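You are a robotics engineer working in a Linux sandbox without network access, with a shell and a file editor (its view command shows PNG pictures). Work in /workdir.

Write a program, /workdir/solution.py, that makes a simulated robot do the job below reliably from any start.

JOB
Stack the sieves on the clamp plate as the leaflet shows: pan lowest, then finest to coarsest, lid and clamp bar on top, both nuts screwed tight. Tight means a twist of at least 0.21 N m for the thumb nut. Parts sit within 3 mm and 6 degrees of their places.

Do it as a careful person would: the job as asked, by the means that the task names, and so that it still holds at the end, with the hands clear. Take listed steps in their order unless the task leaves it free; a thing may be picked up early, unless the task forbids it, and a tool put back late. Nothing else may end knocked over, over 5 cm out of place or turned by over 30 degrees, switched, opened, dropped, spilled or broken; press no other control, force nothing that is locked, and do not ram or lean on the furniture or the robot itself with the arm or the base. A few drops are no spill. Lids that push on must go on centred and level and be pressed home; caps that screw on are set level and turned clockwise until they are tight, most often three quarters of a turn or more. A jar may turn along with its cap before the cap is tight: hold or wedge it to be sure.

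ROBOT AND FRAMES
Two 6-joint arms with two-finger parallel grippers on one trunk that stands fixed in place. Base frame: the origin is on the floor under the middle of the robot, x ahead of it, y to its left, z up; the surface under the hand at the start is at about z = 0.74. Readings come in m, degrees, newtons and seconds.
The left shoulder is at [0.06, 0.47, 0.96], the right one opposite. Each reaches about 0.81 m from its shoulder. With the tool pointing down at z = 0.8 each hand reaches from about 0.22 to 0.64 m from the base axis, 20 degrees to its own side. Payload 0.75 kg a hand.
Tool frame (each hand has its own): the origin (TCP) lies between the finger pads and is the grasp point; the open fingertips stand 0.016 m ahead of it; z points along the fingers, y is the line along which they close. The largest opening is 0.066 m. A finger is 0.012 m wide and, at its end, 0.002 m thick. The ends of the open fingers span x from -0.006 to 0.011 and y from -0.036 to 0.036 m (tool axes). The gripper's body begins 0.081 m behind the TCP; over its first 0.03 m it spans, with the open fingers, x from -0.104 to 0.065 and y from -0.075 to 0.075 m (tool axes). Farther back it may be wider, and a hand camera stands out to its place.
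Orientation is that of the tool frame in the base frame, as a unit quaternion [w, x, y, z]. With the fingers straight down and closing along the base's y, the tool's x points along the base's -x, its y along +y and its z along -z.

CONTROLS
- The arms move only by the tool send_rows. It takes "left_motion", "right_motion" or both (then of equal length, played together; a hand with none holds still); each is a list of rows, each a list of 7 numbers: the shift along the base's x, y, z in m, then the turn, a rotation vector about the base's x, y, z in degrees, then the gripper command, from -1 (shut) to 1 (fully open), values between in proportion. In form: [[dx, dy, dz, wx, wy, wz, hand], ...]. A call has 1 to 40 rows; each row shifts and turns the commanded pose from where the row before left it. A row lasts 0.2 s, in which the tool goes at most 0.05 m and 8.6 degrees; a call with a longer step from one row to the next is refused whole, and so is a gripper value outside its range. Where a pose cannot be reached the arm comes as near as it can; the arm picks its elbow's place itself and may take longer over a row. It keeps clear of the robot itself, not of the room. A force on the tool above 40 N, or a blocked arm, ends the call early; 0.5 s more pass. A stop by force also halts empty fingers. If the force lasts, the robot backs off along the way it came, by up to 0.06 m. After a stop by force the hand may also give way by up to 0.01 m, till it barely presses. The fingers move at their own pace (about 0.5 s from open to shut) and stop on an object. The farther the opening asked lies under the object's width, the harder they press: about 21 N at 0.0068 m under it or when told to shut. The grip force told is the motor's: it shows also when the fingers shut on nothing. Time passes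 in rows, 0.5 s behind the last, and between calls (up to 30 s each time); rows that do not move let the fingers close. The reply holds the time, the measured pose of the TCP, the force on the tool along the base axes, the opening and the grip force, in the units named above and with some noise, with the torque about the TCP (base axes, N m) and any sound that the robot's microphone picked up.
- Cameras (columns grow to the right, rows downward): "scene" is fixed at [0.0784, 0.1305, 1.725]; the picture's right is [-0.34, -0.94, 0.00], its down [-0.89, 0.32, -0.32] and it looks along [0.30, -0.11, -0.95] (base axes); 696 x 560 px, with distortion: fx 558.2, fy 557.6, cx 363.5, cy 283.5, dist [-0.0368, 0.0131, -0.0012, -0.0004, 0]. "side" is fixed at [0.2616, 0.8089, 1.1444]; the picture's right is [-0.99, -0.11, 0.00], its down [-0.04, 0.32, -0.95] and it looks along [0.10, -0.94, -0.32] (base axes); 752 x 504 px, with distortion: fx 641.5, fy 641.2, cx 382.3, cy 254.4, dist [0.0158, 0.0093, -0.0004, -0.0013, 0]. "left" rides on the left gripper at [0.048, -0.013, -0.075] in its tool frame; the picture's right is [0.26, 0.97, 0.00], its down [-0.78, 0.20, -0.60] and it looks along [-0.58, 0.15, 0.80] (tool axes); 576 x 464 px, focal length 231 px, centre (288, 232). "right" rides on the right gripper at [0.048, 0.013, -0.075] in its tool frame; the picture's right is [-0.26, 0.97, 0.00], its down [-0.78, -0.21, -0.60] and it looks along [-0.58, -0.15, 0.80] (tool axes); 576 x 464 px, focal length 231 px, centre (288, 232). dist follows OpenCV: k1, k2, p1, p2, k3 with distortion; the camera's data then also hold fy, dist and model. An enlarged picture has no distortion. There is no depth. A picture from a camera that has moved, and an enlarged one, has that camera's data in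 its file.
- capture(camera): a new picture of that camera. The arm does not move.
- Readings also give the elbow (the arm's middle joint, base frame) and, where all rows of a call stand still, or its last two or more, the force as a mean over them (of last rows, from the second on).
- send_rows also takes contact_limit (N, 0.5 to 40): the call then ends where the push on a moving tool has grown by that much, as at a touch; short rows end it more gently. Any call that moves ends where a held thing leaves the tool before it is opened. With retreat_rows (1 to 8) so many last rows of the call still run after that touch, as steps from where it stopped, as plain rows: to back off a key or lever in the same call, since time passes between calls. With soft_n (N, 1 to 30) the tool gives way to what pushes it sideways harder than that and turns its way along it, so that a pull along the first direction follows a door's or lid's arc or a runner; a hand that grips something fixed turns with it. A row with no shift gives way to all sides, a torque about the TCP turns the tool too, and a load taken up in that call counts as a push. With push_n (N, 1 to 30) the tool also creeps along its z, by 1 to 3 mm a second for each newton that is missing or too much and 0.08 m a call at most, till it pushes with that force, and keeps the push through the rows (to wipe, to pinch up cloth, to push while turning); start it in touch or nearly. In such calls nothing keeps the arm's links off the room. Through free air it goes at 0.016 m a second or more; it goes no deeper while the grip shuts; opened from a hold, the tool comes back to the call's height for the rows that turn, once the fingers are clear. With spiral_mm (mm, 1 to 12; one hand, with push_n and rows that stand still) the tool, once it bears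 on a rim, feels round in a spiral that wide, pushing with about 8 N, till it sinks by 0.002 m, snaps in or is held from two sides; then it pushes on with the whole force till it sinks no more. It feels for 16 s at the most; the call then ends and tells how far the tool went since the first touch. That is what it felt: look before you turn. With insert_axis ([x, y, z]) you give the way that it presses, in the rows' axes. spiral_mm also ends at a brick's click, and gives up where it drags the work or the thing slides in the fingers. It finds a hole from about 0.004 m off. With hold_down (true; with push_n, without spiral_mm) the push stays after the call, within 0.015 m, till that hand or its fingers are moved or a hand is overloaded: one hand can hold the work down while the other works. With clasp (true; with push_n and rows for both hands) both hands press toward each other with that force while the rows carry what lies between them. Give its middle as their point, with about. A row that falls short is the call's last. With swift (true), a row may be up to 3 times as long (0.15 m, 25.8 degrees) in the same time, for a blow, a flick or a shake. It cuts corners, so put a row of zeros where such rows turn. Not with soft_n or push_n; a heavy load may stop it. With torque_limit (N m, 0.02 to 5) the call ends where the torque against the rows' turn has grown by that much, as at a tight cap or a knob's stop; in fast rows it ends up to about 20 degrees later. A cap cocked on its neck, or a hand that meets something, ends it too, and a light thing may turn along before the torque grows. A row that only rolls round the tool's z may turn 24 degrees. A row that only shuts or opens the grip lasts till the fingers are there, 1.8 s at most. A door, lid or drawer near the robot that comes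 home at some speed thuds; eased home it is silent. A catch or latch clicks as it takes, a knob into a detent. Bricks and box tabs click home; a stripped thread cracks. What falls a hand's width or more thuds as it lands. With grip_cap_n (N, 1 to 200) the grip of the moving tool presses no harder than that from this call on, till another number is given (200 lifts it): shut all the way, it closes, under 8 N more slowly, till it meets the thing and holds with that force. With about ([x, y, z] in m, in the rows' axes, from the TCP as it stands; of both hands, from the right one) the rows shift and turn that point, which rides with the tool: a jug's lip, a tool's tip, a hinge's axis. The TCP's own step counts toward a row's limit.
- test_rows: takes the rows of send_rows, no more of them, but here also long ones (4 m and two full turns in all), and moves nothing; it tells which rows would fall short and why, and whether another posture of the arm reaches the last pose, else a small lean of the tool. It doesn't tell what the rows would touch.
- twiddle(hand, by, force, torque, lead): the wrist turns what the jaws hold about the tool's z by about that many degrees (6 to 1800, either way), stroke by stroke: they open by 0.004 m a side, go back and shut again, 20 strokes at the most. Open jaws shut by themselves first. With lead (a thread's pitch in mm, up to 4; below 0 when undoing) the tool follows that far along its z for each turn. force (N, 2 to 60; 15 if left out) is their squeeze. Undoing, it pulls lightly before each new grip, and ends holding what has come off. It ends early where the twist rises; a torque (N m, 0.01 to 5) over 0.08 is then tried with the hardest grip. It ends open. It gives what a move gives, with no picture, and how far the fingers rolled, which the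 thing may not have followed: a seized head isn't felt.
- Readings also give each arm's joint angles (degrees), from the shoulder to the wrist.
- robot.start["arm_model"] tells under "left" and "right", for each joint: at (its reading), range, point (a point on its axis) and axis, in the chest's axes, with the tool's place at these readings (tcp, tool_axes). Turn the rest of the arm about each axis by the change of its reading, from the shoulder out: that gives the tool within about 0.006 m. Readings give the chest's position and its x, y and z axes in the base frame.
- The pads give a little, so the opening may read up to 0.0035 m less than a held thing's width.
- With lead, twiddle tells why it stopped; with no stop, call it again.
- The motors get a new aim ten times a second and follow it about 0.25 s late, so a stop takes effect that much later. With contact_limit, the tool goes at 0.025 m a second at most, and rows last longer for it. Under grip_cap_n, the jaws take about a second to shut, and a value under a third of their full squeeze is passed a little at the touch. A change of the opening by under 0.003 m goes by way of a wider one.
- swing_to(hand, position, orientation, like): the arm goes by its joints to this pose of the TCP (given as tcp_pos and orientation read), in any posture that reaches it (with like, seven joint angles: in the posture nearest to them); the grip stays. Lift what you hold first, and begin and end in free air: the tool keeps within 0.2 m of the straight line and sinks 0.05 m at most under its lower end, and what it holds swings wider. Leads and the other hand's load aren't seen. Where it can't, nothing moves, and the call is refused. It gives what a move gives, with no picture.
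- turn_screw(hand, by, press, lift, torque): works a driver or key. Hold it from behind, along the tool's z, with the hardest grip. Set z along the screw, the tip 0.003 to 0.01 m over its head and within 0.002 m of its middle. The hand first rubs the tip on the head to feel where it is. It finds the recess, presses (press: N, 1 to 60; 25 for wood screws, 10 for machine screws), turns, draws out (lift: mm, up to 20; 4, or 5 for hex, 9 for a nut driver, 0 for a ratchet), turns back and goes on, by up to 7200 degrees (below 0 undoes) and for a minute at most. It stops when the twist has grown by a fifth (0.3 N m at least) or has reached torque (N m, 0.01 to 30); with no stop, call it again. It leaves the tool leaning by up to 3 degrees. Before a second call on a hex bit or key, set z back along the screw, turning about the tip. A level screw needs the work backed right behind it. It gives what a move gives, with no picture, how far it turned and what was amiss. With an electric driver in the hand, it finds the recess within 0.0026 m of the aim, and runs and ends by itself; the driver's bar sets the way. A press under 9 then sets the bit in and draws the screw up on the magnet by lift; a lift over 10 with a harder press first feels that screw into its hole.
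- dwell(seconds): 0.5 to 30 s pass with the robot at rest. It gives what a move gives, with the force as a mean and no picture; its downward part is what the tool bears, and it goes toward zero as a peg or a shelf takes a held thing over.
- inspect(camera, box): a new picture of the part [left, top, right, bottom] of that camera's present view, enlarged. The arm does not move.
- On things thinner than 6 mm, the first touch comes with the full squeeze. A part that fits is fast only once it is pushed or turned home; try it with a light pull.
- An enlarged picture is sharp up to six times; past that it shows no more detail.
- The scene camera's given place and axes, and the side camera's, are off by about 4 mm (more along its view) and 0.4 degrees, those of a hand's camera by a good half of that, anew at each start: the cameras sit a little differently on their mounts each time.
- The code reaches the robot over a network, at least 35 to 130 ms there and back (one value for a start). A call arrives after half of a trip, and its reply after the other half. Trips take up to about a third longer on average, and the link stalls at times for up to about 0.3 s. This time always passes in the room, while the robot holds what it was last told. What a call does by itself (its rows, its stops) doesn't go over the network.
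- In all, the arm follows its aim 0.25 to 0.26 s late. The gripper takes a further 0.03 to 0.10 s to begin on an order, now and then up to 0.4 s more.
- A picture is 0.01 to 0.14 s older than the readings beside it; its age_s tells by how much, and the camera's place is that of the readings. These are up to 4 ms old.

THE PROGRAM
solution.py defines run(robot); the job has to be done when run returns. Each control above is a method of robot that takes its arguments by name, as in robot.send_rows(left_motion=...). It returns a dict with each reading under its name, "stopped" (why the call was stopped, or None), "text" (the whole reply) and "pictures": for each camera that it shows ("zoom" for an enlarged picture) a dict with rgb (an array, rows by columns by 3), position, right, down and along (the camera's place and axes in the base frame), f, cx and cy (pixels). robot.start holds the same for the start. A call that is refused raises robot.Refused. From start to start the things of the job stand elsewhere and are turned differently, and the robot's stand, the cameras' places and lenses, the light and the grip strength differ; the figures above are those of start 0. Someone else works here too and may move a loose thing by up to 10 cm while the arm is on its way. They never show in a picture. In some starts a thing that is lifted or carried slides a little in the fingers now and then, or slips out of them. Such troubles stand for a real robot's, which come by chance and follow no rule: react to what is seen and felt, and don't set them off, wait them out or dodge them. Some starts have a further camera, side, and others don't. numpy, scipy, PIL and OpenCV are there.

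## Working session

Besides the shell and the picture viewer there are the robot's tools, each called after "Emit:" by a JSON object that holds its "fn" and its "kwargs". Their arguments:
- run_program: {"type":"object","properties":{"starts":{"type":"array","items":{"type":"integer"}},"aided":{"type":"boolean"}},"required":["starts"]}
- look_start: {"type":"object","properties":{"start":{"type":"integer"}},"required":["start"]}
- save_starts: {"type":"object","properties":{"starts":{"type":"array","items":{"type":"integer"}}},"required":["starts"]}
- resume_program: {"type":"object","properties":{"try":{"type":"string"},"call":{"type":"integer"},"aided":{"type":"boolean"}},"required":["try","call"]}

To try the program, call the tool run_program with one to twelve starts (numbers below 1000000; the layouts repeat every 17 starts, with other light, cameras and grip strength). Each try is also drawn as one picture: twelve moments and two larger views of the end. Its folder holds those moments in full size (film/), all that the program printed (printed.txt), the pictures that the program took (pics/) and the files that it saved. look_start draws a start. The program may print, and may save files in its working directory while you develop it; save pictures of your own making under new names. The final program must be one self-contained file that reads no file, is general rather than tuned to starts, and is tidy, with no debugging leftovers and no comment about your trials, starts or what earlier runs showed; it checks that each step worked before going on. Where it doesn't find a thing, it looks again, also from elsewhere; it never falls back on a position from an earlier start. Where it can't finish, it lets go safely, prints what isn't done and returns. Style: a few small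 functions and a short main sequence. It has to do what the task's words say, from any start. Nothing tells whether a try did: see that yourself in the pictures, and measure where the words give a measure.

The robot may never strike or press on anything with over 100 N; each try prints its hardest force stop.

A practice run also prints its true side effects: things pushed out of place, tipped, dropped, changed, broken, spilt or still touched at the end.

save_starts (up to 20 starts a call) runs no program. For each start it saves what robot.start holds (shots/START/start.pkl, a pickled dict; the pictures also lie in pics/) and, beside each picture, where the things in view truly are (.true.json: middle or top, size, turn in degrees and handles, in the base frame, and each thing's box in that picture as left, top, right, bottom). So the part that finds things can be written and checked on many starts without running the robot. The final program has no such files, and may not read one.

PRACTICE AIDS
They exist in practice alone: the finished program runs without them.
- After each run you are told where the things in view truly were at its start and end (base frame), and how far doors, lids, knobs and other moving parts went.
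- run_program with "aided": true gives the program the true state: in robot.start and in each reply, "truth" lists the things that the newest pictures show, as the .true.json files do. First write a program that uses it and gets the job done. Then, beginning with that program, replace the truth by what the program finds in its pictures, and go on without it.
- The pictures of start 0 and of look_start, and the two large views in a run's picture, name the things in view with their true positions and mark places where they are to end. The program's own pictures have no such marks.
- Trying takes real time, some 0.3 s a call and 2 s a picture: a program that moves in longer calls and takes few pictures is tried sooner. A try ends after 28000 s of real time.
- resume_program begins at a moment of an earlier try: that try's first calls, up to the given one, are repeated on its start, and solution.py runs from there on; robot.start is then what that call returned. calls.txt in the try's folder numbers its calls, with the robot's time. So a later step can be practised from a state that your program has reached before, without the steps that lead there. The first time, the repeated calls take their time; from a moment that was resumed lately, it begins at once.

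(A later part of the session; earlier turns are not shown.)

```bash
cd /workdir && ls && wc -l src/*.py && cat build.sh st.sh && cat src/a_geom.py src/b_shapes.py
```

```text
a1.py
a10.py
a11.py
a12.py
a13.py
a14.py
a2.py
a3.py
a3h.py
a4.py
a5.py
a6.py
a7.py
a8.py
a9.py
build.sh
bundle.py
dbg.py
dump.py
dv.py
mont.py
off.py
pics
runs
shots
solution.py
src
st.py
st.sh
start0
t1.py
t2.py
t3.py
t4.py
t5.py
v
   88 src/a_geom.py
  128 src/b_shapes.py
  163 src/c_vision.py
  197 src/d_arm.py
   29 src/e_bench.py
   95 src/g_plan.py
  135 src/h_handle.py
   12 src/i_nuts.py
   46 src/kin0.py
  893 total
#!/bin/bash
# build.sh [extra files]: join the sources into solution.py
cd /workdir; python3 - "$@" <<'P'
import glob,sys
fs=sorted(glob.glob('src/[a-y]_*.py'))+sys.argv[1:]
open('solution.py','w').write('\n\n'.join(open(f).read().rstrip('\n')+'\n' for f in fs))
compile(open('solution.py').read(),'solution.py','exec')
P
#!/bin/bash
# st.sh statefile test.py : build with an embedded state
python3 -c "
import sys
open('/workdir/st.py','w').write('STATE=%r\n'%open('$1','rb').read())"
/workdir/build.sh dbg.py st.py $2
"""Stacks pan, sieves, lid and clamp bar on the clamp plate and screws both thumb nuts tight.

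The scene camera finds the parts. The hand cameras fit edge models of the parts, the plate and
the fingers, which tells where the hands and what they hold truly are. Poses are 4x4 matrices.
"""
import itertools
from dataclasses import dataclass

import cv2
import numpy as np
from numpy.linalg import inv, norm
from scipy.spatial.transform import Rotation

MM, DEG = 0.001, np.pi / 180
UP = np.array([0.0, 0.0, 1.0])


class Trouble(Exception):
    """A step didn't work."""


# ---------------------------------------------------------------- poses

def pose(R=np.eye(3), p=(0, 0, 0)):
    T = np.eye(4)
    T[:3, :3], T[:3, 3] = R, p
    return T


def shift(x=0.0, y=0.0, z=0.0):
    return pose(p=(x, y, z))


def turn(axis, angle):
    i, j = {"x": (1, 2), "y": (2, 0), "z": (0, 1)}[axis]
    T = np.tile(np.eye(4), np.shape(angle) + (1, 1))
    T[..., i, i] = T[..., j, j] = np.cos(angle)
    T[..., j, i], T[..., i, j] = np.sin(angle), -np.sin(angle)
    return T


def apply(T, points):
    return np.asarray(points) @ T[:3, :3].T + T[:3, 3]


def moved(T, step):
    """T shifted by step[:3] and turned about its own origin by step[3:], in the outer axes."""
    return pose(Rotation.from_rotvec(step[3:]).as_matrix() @ T[:3, :3], T[:3, 3] + step[:3])


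def step_to(A, B):
    return np.r_[B[:3, 3] - A[:3, 3], Rotation.from_matrix(B[:3, :3] @ A[:3, :3].T).as_rotvec()]


def lever(arm):
    """Turns a small step of a body about one point into its step about that point plus arm."""
    J = np.eye(6)
    J[:3, 3:] = np.cross(np.eye(3), arm).T
    return J


def spread(place, angle):
    """Covariance of a step, from standard deviations in millimetres and degrees."""
    return np.diag(np.r_[np.ones(3) * place * MM, np.ones(3) * angle * DEG] ** 2)


def tilt(T):
    return np.arccos(np.clip(T[2, 2], -1, 1))


def bearing(v):
    return np.arctan2(v[1], v[0])


def untwisted(T):
    """T with the same place and axis, but no turn about that axis."""
    return moved(pose(p=T[:3, 3]), np.r_[0, 0, 0, np.cross(UP, T[:3, 2]) / np.sinc(tilt(T) / np.pi)])


def line(A, B, pace=1.0):
    """Poses, one a row, on the straight way from A to B."""
    step = step_to(A, B)
    count = int(max(norm(step[:3]) / 0.02, norm(step[3:]) / (5 * DEG)) / pace) + 1
    share = np.linspace(0, 1, count + 1)[1:, None]
    path = np.tile(A, (count, 1, 1))
    path[:, :3, :3] = Rotation.from_rotvec(share * step[3:]).as_matrix() @ A[:3, :3]
    path[:, :3, 3] += share * step[:3]
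    return path
# ---------------------------------------------------------------- shapes

RIM, WALL, SIEVE_HEIGHT, SKIRT = 0.038, 0.0025, 0.032, 0.006
BOARD_HEIGHT, PLATE_HEIGHT, LID_HEIGHT, KNOB_TOP, BAR_HEIGHT = 0.010, 0.018, 0.008, 0.028, 0.008
ROD_Y, ROD_TOP, NUT_RADIUS, NUT_HEIGHT, PITCH = 0.054, 0.185, 0.015, 0.017, 0.00125
BOARD_MIDDLE, BOARD_HALF = np.array([-0.03, 0.0]), np.array([0.145, 0.31])


@dataclass
class Shape:
    """What a thing looks like, in its own frame, whose origin is the middle of its underside.

    circles: (y, z, radius); sides of upright cylinders: (y, low, high, radius); lines: point
    pairs; solids: (x, y, low, high, half length or radius, half width or None).
    """
    circles: list
    sides: list
    lines: list
    solids: list
    hollow: bool = False


def rectangle(x, z, half_x, half_y):
    corners = [(x + a * half_x, b * half_y, z) for a, b in ((-1, -1), (1, -1), (1, 1), (-1, 1))]
    return [(corners[i - 1], corners[i]) for i in range(4)]


PAN = Shape([(0, 0.0316, 0.0378), (0, 0.0314, 0.0352), (0, SKIRT, 0.0378)], [(0, SKIRT, 0.031, RIM)], [],
            [(0, 0, SKIRT, SIEVE_HEIGHT, 0.0378, None)], hollow=True)
SIEVE = Shape(PAN.circles[:2] + [(0, 0.0285, RIM), (0, 0.0102, RIM)], PAN.sides, [], PAN.solids, hollow=True)
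LID = Shape([(0, LID_HEIGHT, RIM), (0, 0.0265, 0.0085), (0, LID_HEIGHT, 0.009)], [(0, LID_HEIGHT, 0.026, 0.009)], [],
            [(0, 0, 0.005, LID_HEIGHT, RIM, None), (0, 0, LID_HEIGHT, 0.0265, 0.009, None)])
NUT = Shape([(0, NUT_HEIGHT, 0.0144), (0, NUT_HEIGHT, 0.00435), (0, 0.005, 0.0146)],
            [(0, 0.006, 0.016, NUT_RADIUS)], [], [(0, 0, 0.005, NUT_HEIGHT, 0.0144, None)])
BAR = Shape([(y, BAR_HEIGHT, r) for y, r in ((-ROD_Y, 0.0047), (0, 0.0117), (ROD_Y, 0.0047))], [],
            rectangle(0, BAR_HEIGHT, 0.0178, 0.0678) + rectangle(0, 0, 0.0178, 0.0678),
            [(0, 0, 0, BAR_HEIGHT, 0.0178, 0.0678)])
STAND = Shape([(0, 0.007, 0.042), (0, 0, 0.042)]
              + [(y, ROD_TOP, 0.0027) for y in (-ROD_Y, ROD_Y)],
              [(y, 0.008, ROD_TOP - 0.002, 0.0038) for y in (-ROD_Y, ROD_Y)],
              rectangle(0, -0.001, 0.0496, 0.0746) + rectangle(0, 0.001 - PLATE_HEIGHT, 0.0496, 0.0746)
              + rectangle(BOARD_MIDDLE[0], -PLATE_HEIGHT - 0.001, *BOARD_HALF),
              [(0, 0, -PLATE_HEIGHT, -0.001, 0.0496, 0.0746), (0, 0, -0.001, 0.007, 0.042, None)]
              + [(0, y, 0, ROD_TOP, 0.0038, None) for y in (-ROD_Y, ROD_Y)])


def outline(shape, eye, f, gap=5.0):
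    """Points about gap pixels apart on the edges seen from eye, their tangents and edge numbers."""
    pieces = []
    for y, z, r in shape.circles:
        count = int(np.clip(2 * np.pi * r * f / norm(eye - (0, y, z)) / gap, 8, 90))
        a = np.arange(count) * 2 * np.pi / count
        pieces.append((np.c_[r * np.cos(a), y + r * np.sin(a), z + 0 * a], np.c_[-np.sin(a), np.cos(a), 0 * a]))
    lines = []
    for (y, low, high, r), side in itertools.product(shape.sides, (-1, 1)):
        toward = eye[:2] - (0, y)
        a = bearing(toward) + side * np.arccos(min(r / norm(toward), 1))
        lines.append([(r * np.cos(a), y + r * np.sin(a), z) for z in (low, high)[::side]])
    for a, b in np.reshape(lines + shape.lines, (-1, 2, 3)):
        angle = norm((a - eye) / norm(a - eye) - (b - eye) / norm(b - eye))
        count = int(min(angle * f / gap, 40))
        pieces.append((a + np.outer(np.arange(count) + 0.5, b - a) / max(count, 1),
                       np.tile((b - a) / norm(b - a), (count, 1))))
    numbers = np.concatenate([np.full(len(p), i) for i, (p, _) in enumerate(pieces)])
    return np.vstack([p for p, _ in pieces]), np.vstack([t for _, t in pieces]), numbers


def hidden(points, eye, shape, T, grow=-0.0003):
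    """Which points the thing at T hides from eye."""
    start = apply(inv(T), points)
    ray = apply(inv(T), eye) - start + 1e-12
    result = np.zeros(len(points), bool)
    for x, y, low, high, a, b in shape.solids:
        p = start - (x, y, (low + high) / 2)
        half = np.array([a, b or a, (high - low) / 2]) + grow
        ends = np.sort([(-half - p) / ray, (half - p) / ray], axis=0)
        if b is None:
            rr, pr, pp = (ray[:, :2] ** 2).sum(1), (p * ray)[:, :2].sum(1), (p[:, :2] ** 2).sum(1)
            root = np.sqrt(np.maximum(pr ** 2 - rr * (pp - half[0] ** 2), 0))
            ends[:, :, 0] = ends[:, :, 1] = (-pr - root) / rr, (-pr + root) / rr
        cut = np.maximum(ends[0].max(1), 0) < np.minimum(ends[1].min(1), 1)
        if shape.hollow:
            cut &= (ends[0].max(1) > 0) | (ends[1, :, 0] < ends[1, :, 2])
        result |= cut
    return result


def distance(points, things):
    """Each point's distance from the nearest of the things, below zero inside."""
    nearest = np.full(points.shape[:-1], 1.0)
    for shape, T in things:
        local = apply(inv(T), points)
        for x, y, low, high, a, b in shape.solids:
            p = np.abs(local - (x, y, (low + high) / 2))
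            sideways = [np.hypot(p[..., 0], p[..., 1]) - a] if b is None else [p[..., 0] - a, p[..., 1] - b]
            d = np.array(sideways + [p[..., 2] - (high - low) / 2])
            nearest = np.minimum(nearest, norm(np.maximum(d, 0), axis=0) + np.minimum(d.max(0), 0))
    return nearest


def hull(shape):
    """Points on the outer edges of a thing."""
    _, _, _, high, a, b = shape.solids[0]
    if b is None:
        ring = [(a * np.cos(t), a * np.sin(t)) for t in np.arange(20) * np.pi / 10]
    else:
        ring = list(itertools.product((-a, 0, a), np.linspace(-b, b, 11)))
    return np.array([(x, y, z) for x, y in ring for z in (0, high)])


# In the tool's frame: the middle of the fingertips; in millimetres, one shut finger's two long edges,
# its corners with some room to spare, and balls (x, y, z, radius) that fill the finger and the hand.
TIPS = np.array([0.0025, 0.0, 0.015])
FINGER_EDGES = [(7.9, 2.5, 17.7), (17.2, 22.1, -27.8), (-2.3, 0.2, 16.2), (-25.5, 6.6, -48.2)]
FINGER_CORNERS = ([(9, -1, 18), (-4, -1, 18), (9, 3.5, 18), (19, 24, -28), (19, 3, -28), (-29, 5, -50)],
                  [(x, y, z) for x, z in ((18, -34), (24, -38), (26, -45), (19, -70), (-28, -50)) for y in (5, 26)])
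FINGER_BALLS = [(0, 2, 13.5, 3), (5.5, 2, 13.5, 3), (-3, 4.5, 5, 4), (6.5, 4.5, 5, 4), (-6, 8, -8, 6), (7, 8, -8, 6),
                (-9, 12, -24, 9), (8, 12, -24, 9), (-15, 16, -45, 12), (14, 16, -45, 12), (0, 18, -68, 20)]
HAND_BALLS = ([(x, y, -94, 18) for x in (-10, 16) for y in range(-63, 64, 21)]
              + [(0, 0, z, 38) for z in (-122, -148, -174, -200)] + [(-80, 0, -110, 36), (-45, 0, -125, 22)])


def both_fingers(points, width):
    one = np.array(points) * MM
    one[:, 1] += width / 2
    other = one.copy()
    other[:, 1] *= -1
    return np.array([one, other])
```

```bash
cd /workdir && cat src/c_vision.py src/d_arm.py
```

```text
# ---------------------------------------------------------------- fitting shapes to pictures

class View:
    """A picture, prepared for finding edges. T is the camera's pose as the robot gives it."""

    def __init__(self, picture):
        self.f, self.centre = picture["f"], np.array([picture["cx"], picture["cy"]]) - 0.5
        axes = np.c_[picture["right"], picture["down"], picture["along"]]
        self.T = pose(Rotation.from_matrix(axes).as_matrix(), picture["position"])
        self.rgb = np.ascontiguousarray(picture["rgb"])
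        if picture.get("dist") is not None:
            (cx, cy), f = self.centre, self.f
            given, wanted = (np.array([[f, 0, cx], [0, fy, cy], [0, 0, 1]]) for fy in (picture["fy"], f))
            self.rgb = cv2.undistort(self.rgb, given, np.array(picture["dist"], float), None, wanted)
        self.size = np.array(self.rgb.shape[1::-1])
        self.blocked = np.zeros(self.rgb.shape[:2], np.uint8)
        tone = cv2.GaussianBlur(self.rgb.astype(np.float32), (0, 0), 0.6)
        light = cv2.GaussianBlur(tone.mean(2), (0, 0), 6)[..., None] + 30
        self.slope = [cv2.Scharr(tone, -1, *d, scale=1 / 32) / light for d in ((1, 0), (0, 1))]
        self.maps = {}

    def pixels(self, points):
        """Where points given in the camera's frame show."""
        return points[..., :2] / np.maximum(points[..., 2:], 1e-3) * self.f + self.centre

    def ray(self, pixel):
        return np.r_[(pixel - self.centre) / self.f, 1]

    def box(self, point, radius):
        """The part of the picture, of the picture's own shape, that holds a ball about this point."""
        half = self.size / 2 * np.clip(2 * radius * self.f / point[2] / self.size[1], 1 / 6, 1)
        middle = np.clip(self.pixels(point), half, self.size - half)
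        return np.r_[middle - half, middle + half].round().astype(int).tolist()

    def shows(self, points, margin=3):
        px = self.pixels(points)
        inside = (points[:, 2] > 0.015) & (px > margin).all(1) & (px < self.size - 1 - margin).all(1)
        u, v = np.clip(px, 0, self.size - 1).astype(int).T
        return inside & (self.blocked[v, u] == 0)

    def strength(self, gx, gy, nx, ny):
        """Contrast across an edge with this normal, less the contrast along it."""
        across, along = norm(gx * nx + gy * ny, axis=-1), norm(gx * ny - gy * nx, axis=-1)
        return np.maximum(across - 1.2 * along, 0)

    def edge_map(self, reach):
        """For 12 directions, how good an edge lies within about reach pixels of each pixel."""
        if not self.maps:
            raw = np.array([self.strength(*self.slope, float(np.cos(a)), float(np.sin(a)))
                            for a in np.arange(12) * np.pi / 12])
            self.maps[0] = raw ** 2 / (raw ** 2 + 0.06 ** 2)
        if reach not in self.maps:
            disc = cv2.getStructuringElement(cv2.MORPH_ELLIPSE, (reach | 1, reach | 1))
            self.maps[reach] = np.array([cv2.GaussianBlur(cv2.dilate(m, disc), (0, 0), 0.6 * reach)
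                                         for m in self.maps[0] * (self.blocked == 0)])
        return self.maps[reach]


class Edges:
    """The visible edge points of some things, given in a frame whose pose in the camera is T."""

    def __init__(self, view, T, things, screens=(), margin=3, gap=5.0):
        eye, found = inv(T)[:3, 3], []
        for i, (shape, place) in enumerate(things):
            points, tangents, numbers = outline(shape, apply(inv(place), eye), view.f, gap)
            found.append(np.c_[apply(place, points), tangents @ place[:3, :3].T, numbers + 100 * i])
        found = np.vstack(found)
        found = found[view.shows(apply(T, found[:, :3]), margin)]
        for group, grow in ((things, -0.0003), (screens, 0.001)):
            for shape, place in group:
                found = found[~hidden(found[:, :3], eye, shape, place, grow)]
        self.view, self.points, self.tangents, self.numbers = view, found[:, :3], found[:, 3:6], found[:, 6].astype(int)

    def project(self, T):
        """Pixels, unit normals, and the pixels' change with a step about the camera's origin."""
        c = apply(T, self.points)
        px = self.view.pixels(c)
        along = self.view.pixels(c + 1e-4 * self.tangents @ T[:3, :3].T) - px
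        normal = np.c_[along[:, 1], -along[:, 0]] / (norm(along, axis=1, keepdims=True) + 1e-12)
        J = np.zeros((len(c), 2, 3))
        J[:, 0, 0] = J[:, 1, 1] = 1
        J[:, :, 2] = -c[:, :2] / c[:, 2:]
        J *= self.view.f / c[:, 2, None, None]
        return px, normal, np.concatenate([J, np.cross(c[:, None], J)], axis=2)

    def match(self, T, reach):
        """Each point's distance to the picture's nearest good edge, that edge's worth, and Jacobian."""
        px, normal, J = self.project(T)
        steps = np.arange(-2 * reach - 1, 2 * reach + 1.1, 0.5)
        grid = (px[:, None] + steps[:, None] * normal[:, None]).astype(np.float32)
        slopes = [cv2.remap(g, grid, None, cv2.INTER_CUBIC) for g in self.view.slope]
        s = self.view.strength(*slopes, normal[:, 0, None, None], normal[:, 1, None, None])
        left, mid, right = s[:, :-2], s[:, 1:-1], s[:, 2:]
        worth = mid ** 2 / (mid ** 2 + 0.04 ** 2) * (mid >= left) * (mid > right)
        offset = steps[1:-1] + 0.25 * np.clip((right - left) / np.maximum(2 * mid - left - right, 1e-6), -1, 1)
        best = np.arange(len(px)), (worth * mid ** 0.3 * np.exp(-0.5 * (offset / reach) ** 2)).argmax(1)
        return offset[best], worth[best], np.einsum("ni,nij->nj", normal, J)


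@dataclass
class Fit:
    """A fitted pose in the camera, the share of edges found, and what the picture alone says."""
    T: np.ndarray
    score: float = 0.0
    info: np.ndarray = None
    pull: np.ndarray = None
    merit: float = -np.inf


def nudged(T, step):
    return moved(np.eye(4), step) @ T


def rough_poses(view, T, cov, things, screens):
    """The most promising poses around T, by random search on ever sharper edge maps."""
    edges = Edges(view, T, things, screens, gap=8.0)
    if len(edges.points) < 8:
        return [T]
    px, normal, J = (a[::len(a) // 300 + 1] for a in edges.project(T))
    bins = np.round(np.arctan2(normal[:, 1], normal[:, 0]) * 12 / np.pi).astype(int) % 12
    root = np.linalg.cholesky(cov)
    J = (J @ root).reshape(-1, 6).astype(np.float32)
    gains, axes = np.linalg.eigh(J.T @ J / len(px))
    gains, rng = np.sqrt(np.maximum(gains, 1e-9)), np.random.default_rng(0)
    tries = np.vstack([np.zeros(6), 1.2 * rng.standard_normal((int(np.clip(gains[-1] * 200, 300, 4000)), 6))])
    for reach in [r for r in (8, 5, 3) if r < gains[-1]] + [2, 1, 1]:
        u, v = np.clip(px + 0.5 + (tries @ J.T).reshape(len(tries), -1, 2), 0, view.size - 1).astype(int).T
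        merit = view.edge_map(reach)[bins[:, None], v, u].mean(0) - 0.003 * (tries ** 2).sum(1)
        tries, kept = tries[np.argsort(-merit)], []
        while len(tries) and len(kept) < 12:
            kept.append(tries[0])
            tries = tries[norm((tries - tries[0]) @ axes * gains, axis=1) > max(reach, 2)]
        jitter = rng.standard_normal((len(kept), 120, 6)) * np.minimum(0.45 * reach / gains, 0.6) @ axes.T
        tries = np.vstack([kept, (np.array(kept)[:, None] + jitter).reshape(-1, 6)])
    return [T] + [nudged(T, root @ k) for k in kept[:4]]


def refine(view, T, guess, cov, things, screens):
    """Robust least squares on the edges, from T, drawn toward guess as far as cov says."""
    for reach in (2.5, 1.5, 1.0):
        edges = Edges(view, T, things, screens)
        if len(edges.points) < 8:
            return Fit(guess)
        _, curve, count = np.unique(edges.numbers, return_inverse=True, return_counts=True)
        for _ in range(3):
            offset, worth, J = edges.match(T, reach)
            weight = worth / (1 + (offset / reach) ** 2) ** 2 / (0.3 + 0.04 * count[curve])
            info, pull, away = J.T * weight @ J, J.T @ (weight * offset), step_to(np.eye(4), T @ inv(guess))
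            step = np.linalg.solve(info + inv(cov), pull - inv(cov) @ away)
            T = nudged(T, step)
    score = np.mean(worth * np.exp(-0.5 * offset ** 2))
    return Fit(T, score, info, pull - info @ step, score - 0.003 * away @ inv(cov) @ away)


def fit(view, guess, cov, things, screens=()):
    """Fits things, rigid together, near guess. cov is that of a step about the camera's origin."""
    starts = rough_poses(view, guess, cov, things, screens)
    return max((refine(view, T, guess, cov, things, screens) for T in starts), key=lambda f: f.merit)


def into_camera(camera, point):
    """Turns a step about point, in the outer axes, into one about the camera, in its axes."""
    return np.kron(np.eye(2), camera[:3, :3].T) @ lever(camera[:3, 3] - point)
# ---------------------------------------------------------------- the arms

UPPER_ARM, FOREARM, HAND, KINK = 0.30585, 0.3, 0.19974, 0.19595
WIDEST = 0.066
# The joint ranges that are used: clear of the stops, of a straight elbow and of a straight wrist.
LOWEST, HIGHEST = np.array([[-120, -70, 30, -130, 12, -150], [120, 66, 168, 130, 120, 150]]) * DEG
# How far the joints' zeros, the shoulder's pose and the hand's pose may be from what the readings assume.
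ERROR_SIZES = np.r_[[2.2 * DEG] * 6, [7 * MM] * 3, [0.5 * DEG] * 3, [0.8 * MM] * 3, [0.2 * DEG] * 3]
SAG = spread(0.35, 0.08)
BIAS_LIMIT = np.r_[[0.02] * 3, [4 * DEG] * 3]


def links(q):
    """The frames of an arm's six links from its shoulder; the last one is the tool's."""
    a, b, c, d, e, f = np.moveaxis(q, -1, 0)
    steps = (turn("z", a), turn("y", b + KINK - np.pi / 2), shift(UPPER_ARM) @ turn("y", c - KINK),
             shift(FOREARM) @ turn("x", d), turn("y", e), turn("x", f) @ shift(HAND) @ turn("y", np.pi / 2))
    return list(itertools.accumulate(steps, np.matmul))


def solve(T):
    """The joint angles for tool poses from the shoulder; the elbow is straight where they are too far."""
    wrist = T[..., :3, 3] - HAND * T[..., :3, 2]
    far = norm(wrist, axis=-1)
    bend = np.arccos(np.clip((far ** 2 - UPPER_ARM ** 2 - FOREARM ** 2) / (2 * UPPER_ARM * FOREARM), -1, 1))
    rise = np.arcsin(wrist[..., 2] / far) + np.arctan2(FOREARM * np.sin(bend), UPPER_ARM + FOREARM * np.cos(bend))
    waist = np.arctan2(wrist[..., 1], wrist[..., 0])
    W = turn("y", rise - bend) @ turn("z", -waist) @ T @ turn("y", -np.pi / 2)
    return np.stack([waist, np.pi / 2 - rise - KINK, bend + KINK, np.arctan2(W[..., 1, 0], -W[..., 2, 0]),
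                     np.arccos(np.clip(W[..., 0, 0], -1, 1)), np.arctan2(W[..., 0, 1], W[..., 0, 2])], axis=-1)


def jacobian(q):
    frames = links(q)
    return np.array([lever(frames[-1][:3, 3] - F[:3, 3])[:, 3:] @ F[:3, axis]
                     for F, axis in zip(frames, (2, 1, 1, 0, 1, 2))]).T


def friction(q):
    """About how far each joint trails its command."""
    reach = norm(links(q)[-1][:2, 3])
    return np.array([0.15, max(1.85 * reach - 0.2, 0.4), 0.36, 0.15, 0.15, 0.08]) * DEG


def hand_at(point, heading, lean):
    """The tool with its fingertips at point, pointing down and, by lean, toward heading."""
    return pose(p=point) @ turn("z", heading) @ turn("y", np.pi - lean) @ pose(p=-TIPS)


class Arm:
    """An arm that is moved by true poses: it learns how its readings err and how its joints trail."""

    def __init__(self, robot, name):
        self.robot, self.name, self.side = robot, name, 1 if name == "left" else -1
        start = robot.start
        self.shoulder = pose(p=np.add(start["chest position"], start["arm_model"][name]["point"][1]))
        self.errors, self.error_cov, self.sightings = np.zeros(18), np.diag(ERROR_SIZES ** 2), []
        self.sag, self.bias = np.zeros(6), np.zeros(6)
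        self.opening, self.part, self.hold = WIDEST, None, None
        self.parking = hand_at(self.shoulder[:3, 3] + (0.2, 0.06 * self.side, 0.07), 0, 0)
        self.note(start)
        self.command = links(self.q)[-1]
        self.lens = View(start["pictures"][name])
        self.mount = self.given_mount = inv(self.shoulder @ self.command) @ self.lens.T

    def note(self, reply):
        R = Rotation.from_quat(np.roll(reply[self.name + "_orientation"], -1)).as_matrix()
        self.q = solve(inv(self.shoulder) @ pose(R, reply[self.name + "_tcp_pos"]))
        self.width, self.reply = reply[self.name + "_width"], reply

    def ends(self):
        return moved(self.shoulder, self.errors[6:12]), moved(np.eye(4), self.errors[12:] + self.sag)

    def tool(self, q=None):
        """The tool's true pose at these readings, or now."""
        base, tip = self.ends()
        return base @ links((self.q if q is None else q) + self.errors[:6])[-1] @ tip

    def joints(self, T):
        """The readings at which the tool truly is at T."""
        base, tip = self.ends()
        return solve(inv(base) @ T @ inv(tip)) - self.errors[:6]

    def leeway(self, T):
        """How far the joints are from the ends of their ranges at these poses."""
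        q = self.joints(T)
        return np.minimum(np.minimum(q, q + self.errors[:6]) - LOWEST, HIGHEST - q).min(-1)

    def clearance(self, T, things, width, load=None):
        """The gap between the things and the hand at each pose; load: more points, in the tool's frame."""
        camera = np.array([55, -15 * self.side, -85, 14])
        balls = np.vstack([*both_fingers(FINGER_BALLS, width), np.vstack([HAND_BALLS, camera]) * MM])
        if load is not None:
            balls = np.vstack([balls, np.c_[load, np.zeros(len(load))]])
        points = balls[:, :3] @ np.swapaxes(T[..., :3, :3], -1, -2) + T[..., None, :3, 3]
        return (distance(points, things) - balls[:, 3]).min(-1)

    def error_effect(self, q):
        """How the errors move the hand's camera, as a step in its own frame."""
        T = self.tool(q)
        J = np.hstack([jacobian(q + self.errors[:6]), lever(T[:3, 3] - self.shoulder[:3, 3]),
                       np.kron(np.eye(2), T[:3, :3])])
        return into_camera(T @ self.mount, T[:3, 3]) @ J

    def learn(self, found):
        """Takes in a fit of the fixed things. What the errors don't explain is kept as the present sag."""
        self.sag, noise = np.zeros(6), inv(found.info + inv(spread(50, 20)))
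        self.sightings.append((self.q, found.T, noise))
        for _ in range(3):
            info, pull = np.diag(ERROR_SIZES ** -2.0), -self.errors / ERROR_SIZES ** 2
            for q, T, noise in self.sightings:
                J, miss = self.error_effect(q), step_to(np.eye(4), inv(T @ self.tool(q) @ self.mount))
                weight = inv(noise + J[:, 12:] @ SAG @ J[:, 12:].T)
                trust = 1 / (1 + miss @ weight @ miss / 30) if len(self.sightings) > 6 else 1
                info, pull = info + trust * J.T @ weight @ J, pull + trust * J.T @ weight @ miss
            self.error_cov = inv(info)
            self.errors = self.errors + self.error_cov @ pull
        self.sag = SAG @ J[:, 12:].T @ weight @ miss

    def picture(self, box=None):
        """What the hand's camera shows, or that part of it, with the fingers blocked out."""
        reply = self.robot.inspect(camera=self.name, box=box) if box else self.robot.capture(camera=self.name)
        view = View(reply["pictures"]["zoom" if box else self.name])
        self.q = solve(inv(self.shoulder) @ view.T @ inv(self.given_mount))
        for piece in FINGER_CORNERS:
            for corners in view.pixels(apply(inv(self.mount), both_fingers(piece, self.width))):
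                cv2.fillConvexPoly(view.blocked, cv2.convexHull(corners.astype(np.int32)), 1)
        return view

    def close_up(self, shape, T):
        """A picture of a part at T in the tool's frame; that of a nut is enlarged."""
        return self.picture(self.lens.box(apply(inv(self.mount) @ T, (0, 0, 0.01)), 0.026) if shape is NUT else None)

    def send(self, commands, **options):
        """Sends commanded poses as rows, more of them where a step is too long."""
        rows = []
        for T in commands:
            step, self.command = step_to(self.command, T), T
            count = int(max(norm(step[:3]) / 0.048, norm(step[3:]) / (8.4 * DEG))) + 1
            rows += [np.r_[step[:3] / count, step[3:] / count / DEG, 2 * self.opening / WIDEST - 1].tolist()] * count
        for first in range(0, len(rows), 40):
            self.note(self.robot.send_rows(**{self.name + "_motion": rows[first:first + 40]}, **options))
            if self.reply["stopped"]:
                self.halt(self.reply["stopped"])

    def halt(self, why):
        """After a stop or a row that fell short, the robot goes on from where the tool is."""
        log("HALT", why, self.reply[self.name + "_joint angles"], self.reply[self.name + "_contact_force"])  #DBG
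        self.command, self.bias = links(self.q)[-1], np.zeros(6)
        raise Trouble(why)

    def follow(self, path, free=True, **options):
        """Goes along true poses. A joint is led by its friction while it moves, and then left to stick.

        Moves through free air teach the rest of the arm's lag.
        """
        targets, start = self.joints(np.asarray(path)), self.q
        aims, last, sense = [], start, np.zeros(6)
        for q in targets:
            going = np.abs(q - last) > 0.035 * DEG
            sense, last = np.where(going, np.sign(q - last), sense), np.where(going, q, last)
            aims.append(q + sense * friction(q))
        far = np.abs(targets[-1] - start).max()
        aims += aims[-1:] * (3 if far > 8 * DEG else 1) + [targets[-1]]
        self.send([moved(T, self.bias) for T in links(np.array(aims))[-1]], **options)
        miss = step_to(links(self.q)[-1], links(targets[-1])[-1])
        trace(self, start, targets[-1])  #DBG
        if norm(miss[:3]) > 0.025 or norm(miss[3:]) > 8 * DEG:
            self.halt(f"the {self.name} arm fell short")
        if free:
            gain = np.clip(max(far / (8 * DEG), norm(miss[:3]) / 0.008), 0.25, 0.9)
            self.bias = np.clip(self.bias + gain * miss, -BIAS_LIMIT, BIAS_LIMIT)

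    def move(self, T, pace=0.5, **options):
        self.follow(line(self.tool(), T, pace), **options)

    def nudge(self, point, spot, **options):
        """Brings a point of the tool to a spot close by, without the wrist."""
        T = self.tool()
        J = lever(T[:3, :3] @ point) @ jacobian(self.q)
        self.follow([self.tool(self.q + np.r_[np.linalg.solve(J[:3, :3], spot - apply(T, point)), 0, 0, 0])], **options)

    def settle(self, T, point=TIPS, within=0.6 * MM):
        """Moves to T, and on until that point of the tool is on its spot."""
        self.move(T)
        bias = self.bias
        for _ in range(10):
            off = apply(self.tool(), point) - apply(T, point)
            if norm(off[:2]) < within and abs(off[2]) < 1.5 * within:
                break
            if norm((self.bias - bias)[:3]) > 9 * MM:
                raise Trouble(f"something is in the {self.name} hand's way")
            self.nudge(point, apply(T, point))

    def grip(self, opening, **options):
        self.opening = opening
        self.send([self.command] * 2, **options)
```

```bash
cd /workdir && cat src/e_bench.py src/g_plan.py src/h_handle.py src/i_nuts.py
```

```text
# ---------------------------------------------------------------- the bench

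STACK = ["pan", "finest sieve", "fine sieve", "medium sieve", "coarse sieve", "coarsest sieve", "lid", "bar"]
BOARD = Shape([], [], [], [(*BOARD_MIDDLE, -0.1, -PLATE_HEIGHT, *BOARD_HALF),
                           (0.3, 0, -0.1, -PLATE_HEIGHT - BOARD_HEIGHT, 0.7, 1.0)])
LEAFLET = Shape([], [], [], [(x + 0.1, 0, -0.1, z, 0.1, 0.33) for x, z in ((0.135, 0.03), (0.17, 0.1), (0.21, 0.24))])
TRUNK = Shape([], [], [], [(0, 0, -0.5, -0.125, 0.19, 0.7)])


@dataclass(eq=False)
class Part:
    name: str
    shape: Shape
    T: np.ndarray
    done: bool = False


class Bench:
    """What is known of the room: the stand (the plate with its rods, and the board) and the parts."""

    def __init__(self, robot):
        self.robot, self.arms = robot, [Arm(robot, "left"), Arm(robot, "right")]
        self.trunk, self.stand, self.parts = pose(p=robot.start["chest position"]), None, []

    def things(self, but=None):
        return [(STAND, self.stand)] + [(p.shape, p.T) for p in self.parts if p is not but]

    def obstacles(self, but=None):
        return [(TRUNK, self.trunk), (BOARD, self.stand), (LEAFLET, self.stand)] + self.things(but)
# ---------------------------------------------------------------- getting about

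def exits(arm, bench, T):
    """Straight ways out from T: up, and then none, toward the shoulder or away from the rods."""
    home = (arm.shoulder - T)[:3, 3] * (1, 1, 0)
    sideways = [0 * UP] + [far * way for way in (home / norm(home), -bench.stand[:3, 0]) for far in (0.06, 0.11, 0.16)]
    return [line(T, pose(p=aside + lift * UP) @ T, 0.4) for aside in sideways for lift in (0, 0.02, 0.05, 0.1, 0.18)]


def route(arm, bench, target, gap=0.014):
    """The shortest of some ways to target that keep the hand and its load clear, as three legs."""
    things = bench.obstacles(but=arm.part)
    load = apply(arm.hold, hull(arm.part.shape)) if arm.part else None

    def clearance(path):
        return arm.clearance(path, things, max(arm.width, arm.opening), load).min()

    def ways_out(T):
        least = min(gap, clearance(T) - 1.5 * MM)
        return [way for way in exits(arm, bench, T) if arm.leeway(way).min() > min(arm.leeway(T) - DEG, 0)
                and clearance(way) > least and clearance(way[-1]) > gap]

    def length(pair):
        return norm(np.diff([T[:3, 3] for T in (here, pair[0][-1], pair[1][-1], target)], axis=0), axis=1) @ (1.1, 1, 1.1)

    here = arm.tool()
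    for out, back in sorted(itertools.product(ways_out(here), ways_out(target)), key=length):
        a, b = arm.joints(out[-1]), arm.joints(back[-1])
        arc = arm.tool(np.linspace(a, b, int(np.abs((b - a) / (1, 1, 1, 3, 2, 3)).max() / DEG) + 2))
        if clearance(arc) > gap:
            return [leg[::-3][::-1] for leg in (out, arc, np.r_[back[::-1], [target]])]
    if gap > 0.008:
        return route(arm, bench, target, gap / 2)
    raise Trouble(f"the {arm.name} arm finds no free way")


def travel(arm, bench, target):
    for leg in route(arm, bench, target):
        if (np.abs(step_to(arm.tool(), leg[-1])) > np.repeat((4 * MM, 2 * DEG), 3)).any():
            arm.follow(leg)


def park(arm, bench):
    """Takes the hand out of the other one's way and out of the scene camera's view."""
    travel(arm, bench, arm.parking)


def sight(arm, bench, view):
    """Learns from the stand in a hand's picture where that hand truly is."""
    J = arm.error_effect(arm.q)
    cov = 2 * J @ arm.error_cov @ J.T + 4 * J[:, 12:] @ SAG @ J[:, 12:].T
    screens = bench.things(but=arm.part)[1:] + ([(arm.part.shape, arm.tool() @ arm.hold)] if arm.part else [])
    found = fit(view, inv(arm.tool() @ arm.mount), cov, [(STAND, bench.stand)], screens)
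    before = arm.tool()  #DBG
    if found.score > 0.35:
        arm.learn(found)
    show(view, found.T, [(STAND, bench.stand)], screens, f"sight {found.score:.2f} {mmdeg(step_to(before, arm.tool()))} sag {mmdeg(arm.sag)}")  #DBG
    return found.score > 0.35


def find_mount(arm, view):
    """Fits the open fingers, which tells where the hand's camera truly sits."""
    fingers = Shape([], [], list(both_fingers(FINGER_EDGES, arm.width).reshape(-1, 2, 3)), [])
    view.blocked[:], view.maps = 0, {}
    return fit(view, inv(arm.given_mount), spread(3, 0.05), [(fingers, np.eye(4))])


def lookouts(arm, bench):
    """Poses, well clear of everything, from which the hand's camera has the plate and the rods in view."""
    rng, middle = np.random.default_rng(0), bench.stand[:3, 3]
    heading = bearing(middle - arm.shoulder[:3, 3])
    poses = np.array([hand_at(middle + rng.uniform((-0.2, 0, 0.09), (-0.04, 0.2, 0.26)) * (1, arm.side, 1),
                              heading + rng.uniform(-0.9, 0.9), rng.uniform(0.1, 0.9)) for _ in range(1500)])
    poses = poses[(arm.leeway(poses) > 8 * DEG) & (arm.clearance(poses, bench.obstacles(), WIDEST) > 0.05)]
    marks = apply(bench.stand, list(itertools.product((-0.04, 0.04), (-ROD_Y, ROD_Y), (0, 0.02, 0.1))))
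    view = arm.picture()
    seen = np.array([view.shows(apply(inv(T @ arm.mount), marks), 25).mean() for T in poses])
    return poses[np.argsort(-seen, kind="stable")[:60]]


def calibrate(arm, bench):
    """Looks at the stand from those poses where the hand's true pose is least known."""
    poses, mounts = list(lookouts(arm, bench)), []
    for _ in range(14):
        doubts = [np.linalg.det(J @ arm.error_cov @ J.T + spread(0.5, 0.1))
                  for J in (arm.error_effect(arm.joints(T)) for T in poses)]
        travel(arm, bench, poses.pop(np.argmax(doubts) if arm.sightings else 0))
        view = arm.picture()
        sight(arm, bench, view)
        mounts.append(find_mount(arm, view))
        log("mount", round(mounts[-1].score, 2), mmdeg(step_to(arm.given_mount, inv(mounts[-1].T))))  #DBG
        arm.mount = inv(max(mounts, key=lambda found: found.merit).T)
        if len(arm.sightings) >= 7:
            return
    raise Trouble(f"the {arm.name} hand's camera doesn't find the plate")
# ---------------------------------------------------------------- picking and placing

@dataclass
class Grasp:
    """The tool's pose in a part's frame, the opening to come with, and the part's width there."""
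    T: np.ndarray
    opening: float
    width: float


def grasps(shape):
    """Sieves are wider than the hand opens and are pinched by their wall; the lid is taken by its knob."""
    for lean in np.arange(10, 61, 5) * DEG:
        if shape.hollow:
            for y in (RIM - WALL / 2, WALL / 2 - RIM):
                yield Grasp(hand_at((0.005 * np.tan(lean), y, SIEVE_HEIGHT - 0.0105 * np.cos(lean)), 0, lean), 0.016, WALL)
        else:
            z, width = (0.017, 0.0174) if shape is LID else (0.003, 0.036) if shape is BAR else (0.011, 2 * NUT_RADIUS)
            across = turn("z", np.pi / 2)
            yield Grasp(across @ hand_at((0.002 * np.sin(lean), 0, z), 0, lean), width + 0.016, width)


def stances(arm, things, shape, T, grasp):
    """The tool's poses round a part at T, and the room that the joints and the hand have at each: 1 is ample."""
    poses = T @ turn("z", np.arange(0, 360, 180 if shape is BAR else 5) * DEG) @ grasp.T
    room = np.minimum(arm.leeway(poses), arm.leeway(shift(z=HOVER) @ poses)) / (10 * DEG)
    for lift in (0.004, HOVER):
        gaps = arm.clearance(shift(z=lift) @ poses[room > 0], things, grasp.opening)
        room[room > 0] = np.minimum(room[room > 0], gaps / 0.008)
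    return poses, np.minimum(room, 1)


def best_stance(arm, things, shape, T, grasp, like=None):
    """The easiest of these poses and its merit, which is below zero if there is none."""
    poses, room = stances(arm, things, shape, T, grasp)
    q = arm.joints(poses)
    strain = np.abs(q) @ (0, 0, 0, 0.1, 0, 0.08) if like is None else 0.9 * np.tanh(norm(q - arm.joints(like), axis=1))
    merit = np.where(room > 0.1, 1 + room - strain, -1)
    return poses[merit.argmax()], merit.max()


def best_grasp(arms, things, shape, places):
    """The arm and the grasp that serve best for the part at all these places, and their merit."""
    options = [(min(best_stance(arm, things, shape, T, grasp)[1] for T in places) - 0.3 * grasp.T[2, 2], arm, grasp)
               for arm in arms for grasp in grasps(shape)]
    return max(options, key=lambda option: option[0])


def locate(view, camera, shape, T, doubt, screens):
    """Fits a part near T, as near as doubt says in millimetres and degrees. Gives its pose and score."""
    sizes = spread(*doubt)
    sizes[5, 5] *= 1 if shape is BAR else 1e-4
    J = into_camera(camera, apply(T, hull(shape).mean(0))) @ np.kron(np.eye(2), T[:3, :3])
    found = fit(view, inv(camera) @ T, J @ sizes @ J.T, [(shape, np.eye(4))], [(s, inv(T) @ S) for s, S in screens])
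    show(view, found.T, [(shape, np.eye(4))], [(s, inv(T) @ S) for s, S in screens], f"locate {found.score:.2f} {mmdeg(step_to(T, camera @ found.T))}")  #DBG
    return camera @ found.T, found.score


def look_at(arm, bench, part, doubt):
    view = arm.close_up(part.shape, inv(arm.tool()) @ part.T)
    T, score = locate(view, arm.tool() @ arm.mount, part.shape, part.T, doubt, bench.things(but=part))
    if score < 0.35:
        raise Trouble(f"the {part.name} isn't where it was")
    part.T = T


def check_hold(arm, doubt):
    """Finds how the part lies in the fingers."""
    view = arm.close_up(arm.part.shape, arm.hold)
    hold, score = locate(view, arm.mount, arm.part.shape, arm.hold, doubt, [])
    if score < 0.3:
        raise Trouble(f"the {arm.part.name} isn't in the fingers as it should be")
    arm.hold = hold
    return view


def pick(arm, bench, part, grasp):
    things = bench.obstacles(but=part)
    arm.opening = grasp.opening
    T = best_stance(arm, things, part.shape, part.T, grasp)[0]
    travel(arm, bench, shift(z=0.05) @ T @ shift(z=-0.01))
    look_at(arm, bench, part, (6, 8))
    T = best_stance(arm, things, part.shape, part.T, grasp, like=T)[0]
    arm.settle(pose(p=HOVER * part.T[:3, 2]) @ T, within=1.5 * MM)
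    arm.settle(T, within=0.8 * MM)
    log("at grasp", mmdeg(step_to(T, arm.tool())))  #DBG
    arm.grip(0)
    log("shut", mmdeg(step_to(T, arm.tool())), arm.width, arm.reply[arm.name + "_finger_force"])  #DBG
    arm.part, arm.hold = part, inv(arm.tool()) @ part.T
    arm.move(shift(z=HOVER) @ T)
    check_hold(arm, (3, 5))


def lower(arm, spot, depth):
    """Lowers the held part gently; tells whether it has sunk into a seat of this depth."""
    for height in np.arange(depth - MM, -4.1 * MM, -3 * MM):
        arm.nudge(arm.hold[:3, 3], spot + height * UP, free=False)
        above = (arm.tool() @ arm.hold)[2, 3] - spot[2]
        log("down", round(height / MM), mmdeg((arm.tool() @ arm.hold)[:3, 3] - spot))  #DBG
        if above < MM or above - height > 6 * MM:
            break
    return above < 0.55 * depth


def seat(arm, bench, goal, depth):
    """Brings the held part into its seat. Where it catches on the rim, tries again a little to the side."""
    for aside in [0, 0] + list(1.5 * MM * np.exp(1j * np.arange(5) * 0.8 * np.pi)):
        travel(arm, bench, shift(z=depth + 0.016) @ goal @ inv(arm.hold))
        view = check_hold(arm, (2, 3))
        sight(arm, bench, arm.picture() if arm.part.shape is NUT else view)
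        spot = shift(aside.real, aside.imag) @ goal
        arm.settle(shift(z=depth + 0.003) @ spot @ inv(arm.hold), arm.hold[:3, 3])
        log("above", mmdeg(step_to(spot, arm.tool() @ arm.hold)))  #DBG
        if lower(arm, spot[:3, 3], depth):
            return
        arm.move(shift(z=0.016) @ arm.tool())
    raise Trouble(f"the {arm.part.name} doesn't go into its seat")


def put(arm, bench, grasp, goal, depth):
    part, things = arm.part, bench.obstacles(but=arm.part)
    T, merit = best_stance(arm, things, part.shape, goal, Grasp(inv(arm.hold), grasp.opening, grasp.width))
    log("put merit", merit)  #DBG
    if merit < 0:
        raise Trouble(f"the {part.name} can't be set down as it lies in the fingers")
    goal = T @ arm.hold
    seat(arm, bench, goal, depth)
    part.T, arm.part = goal, None
    arm.grip(grasp.opening)
    arm.move(shift(z=HOVER) @ arm.tool())
    look_at(arm, bench, part, (2, 3))
    log("left", mmdeg(step_to(goal, part.T)))  #DBG


HOVER = 0.026
# ---------------------------------------------------------------- the nuts

NUT_ENTRY, TIGHT = 0.0034, 0.21


def widest_stroke(arm, things, T, grasp):
    """The nut's poses, 5 degrees apart, in the widest clockwise stroke that the arm can make with this grasp."""
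    poses, room = stances(arm, things, NUT, T, grasp)
    order = np.roll(np.arange(len(room)), -room.argmin())[::-1]
    run = max([list(run) for ample, run in itertools.groupby(order, lambda i: room[i] > 0.4) if ample] + [[]], key=len)
    spare = max(len(run) - 31, 0) // 2
    return poses[run[spare:len(run) - spare]] @ inv(grasp.T)
```

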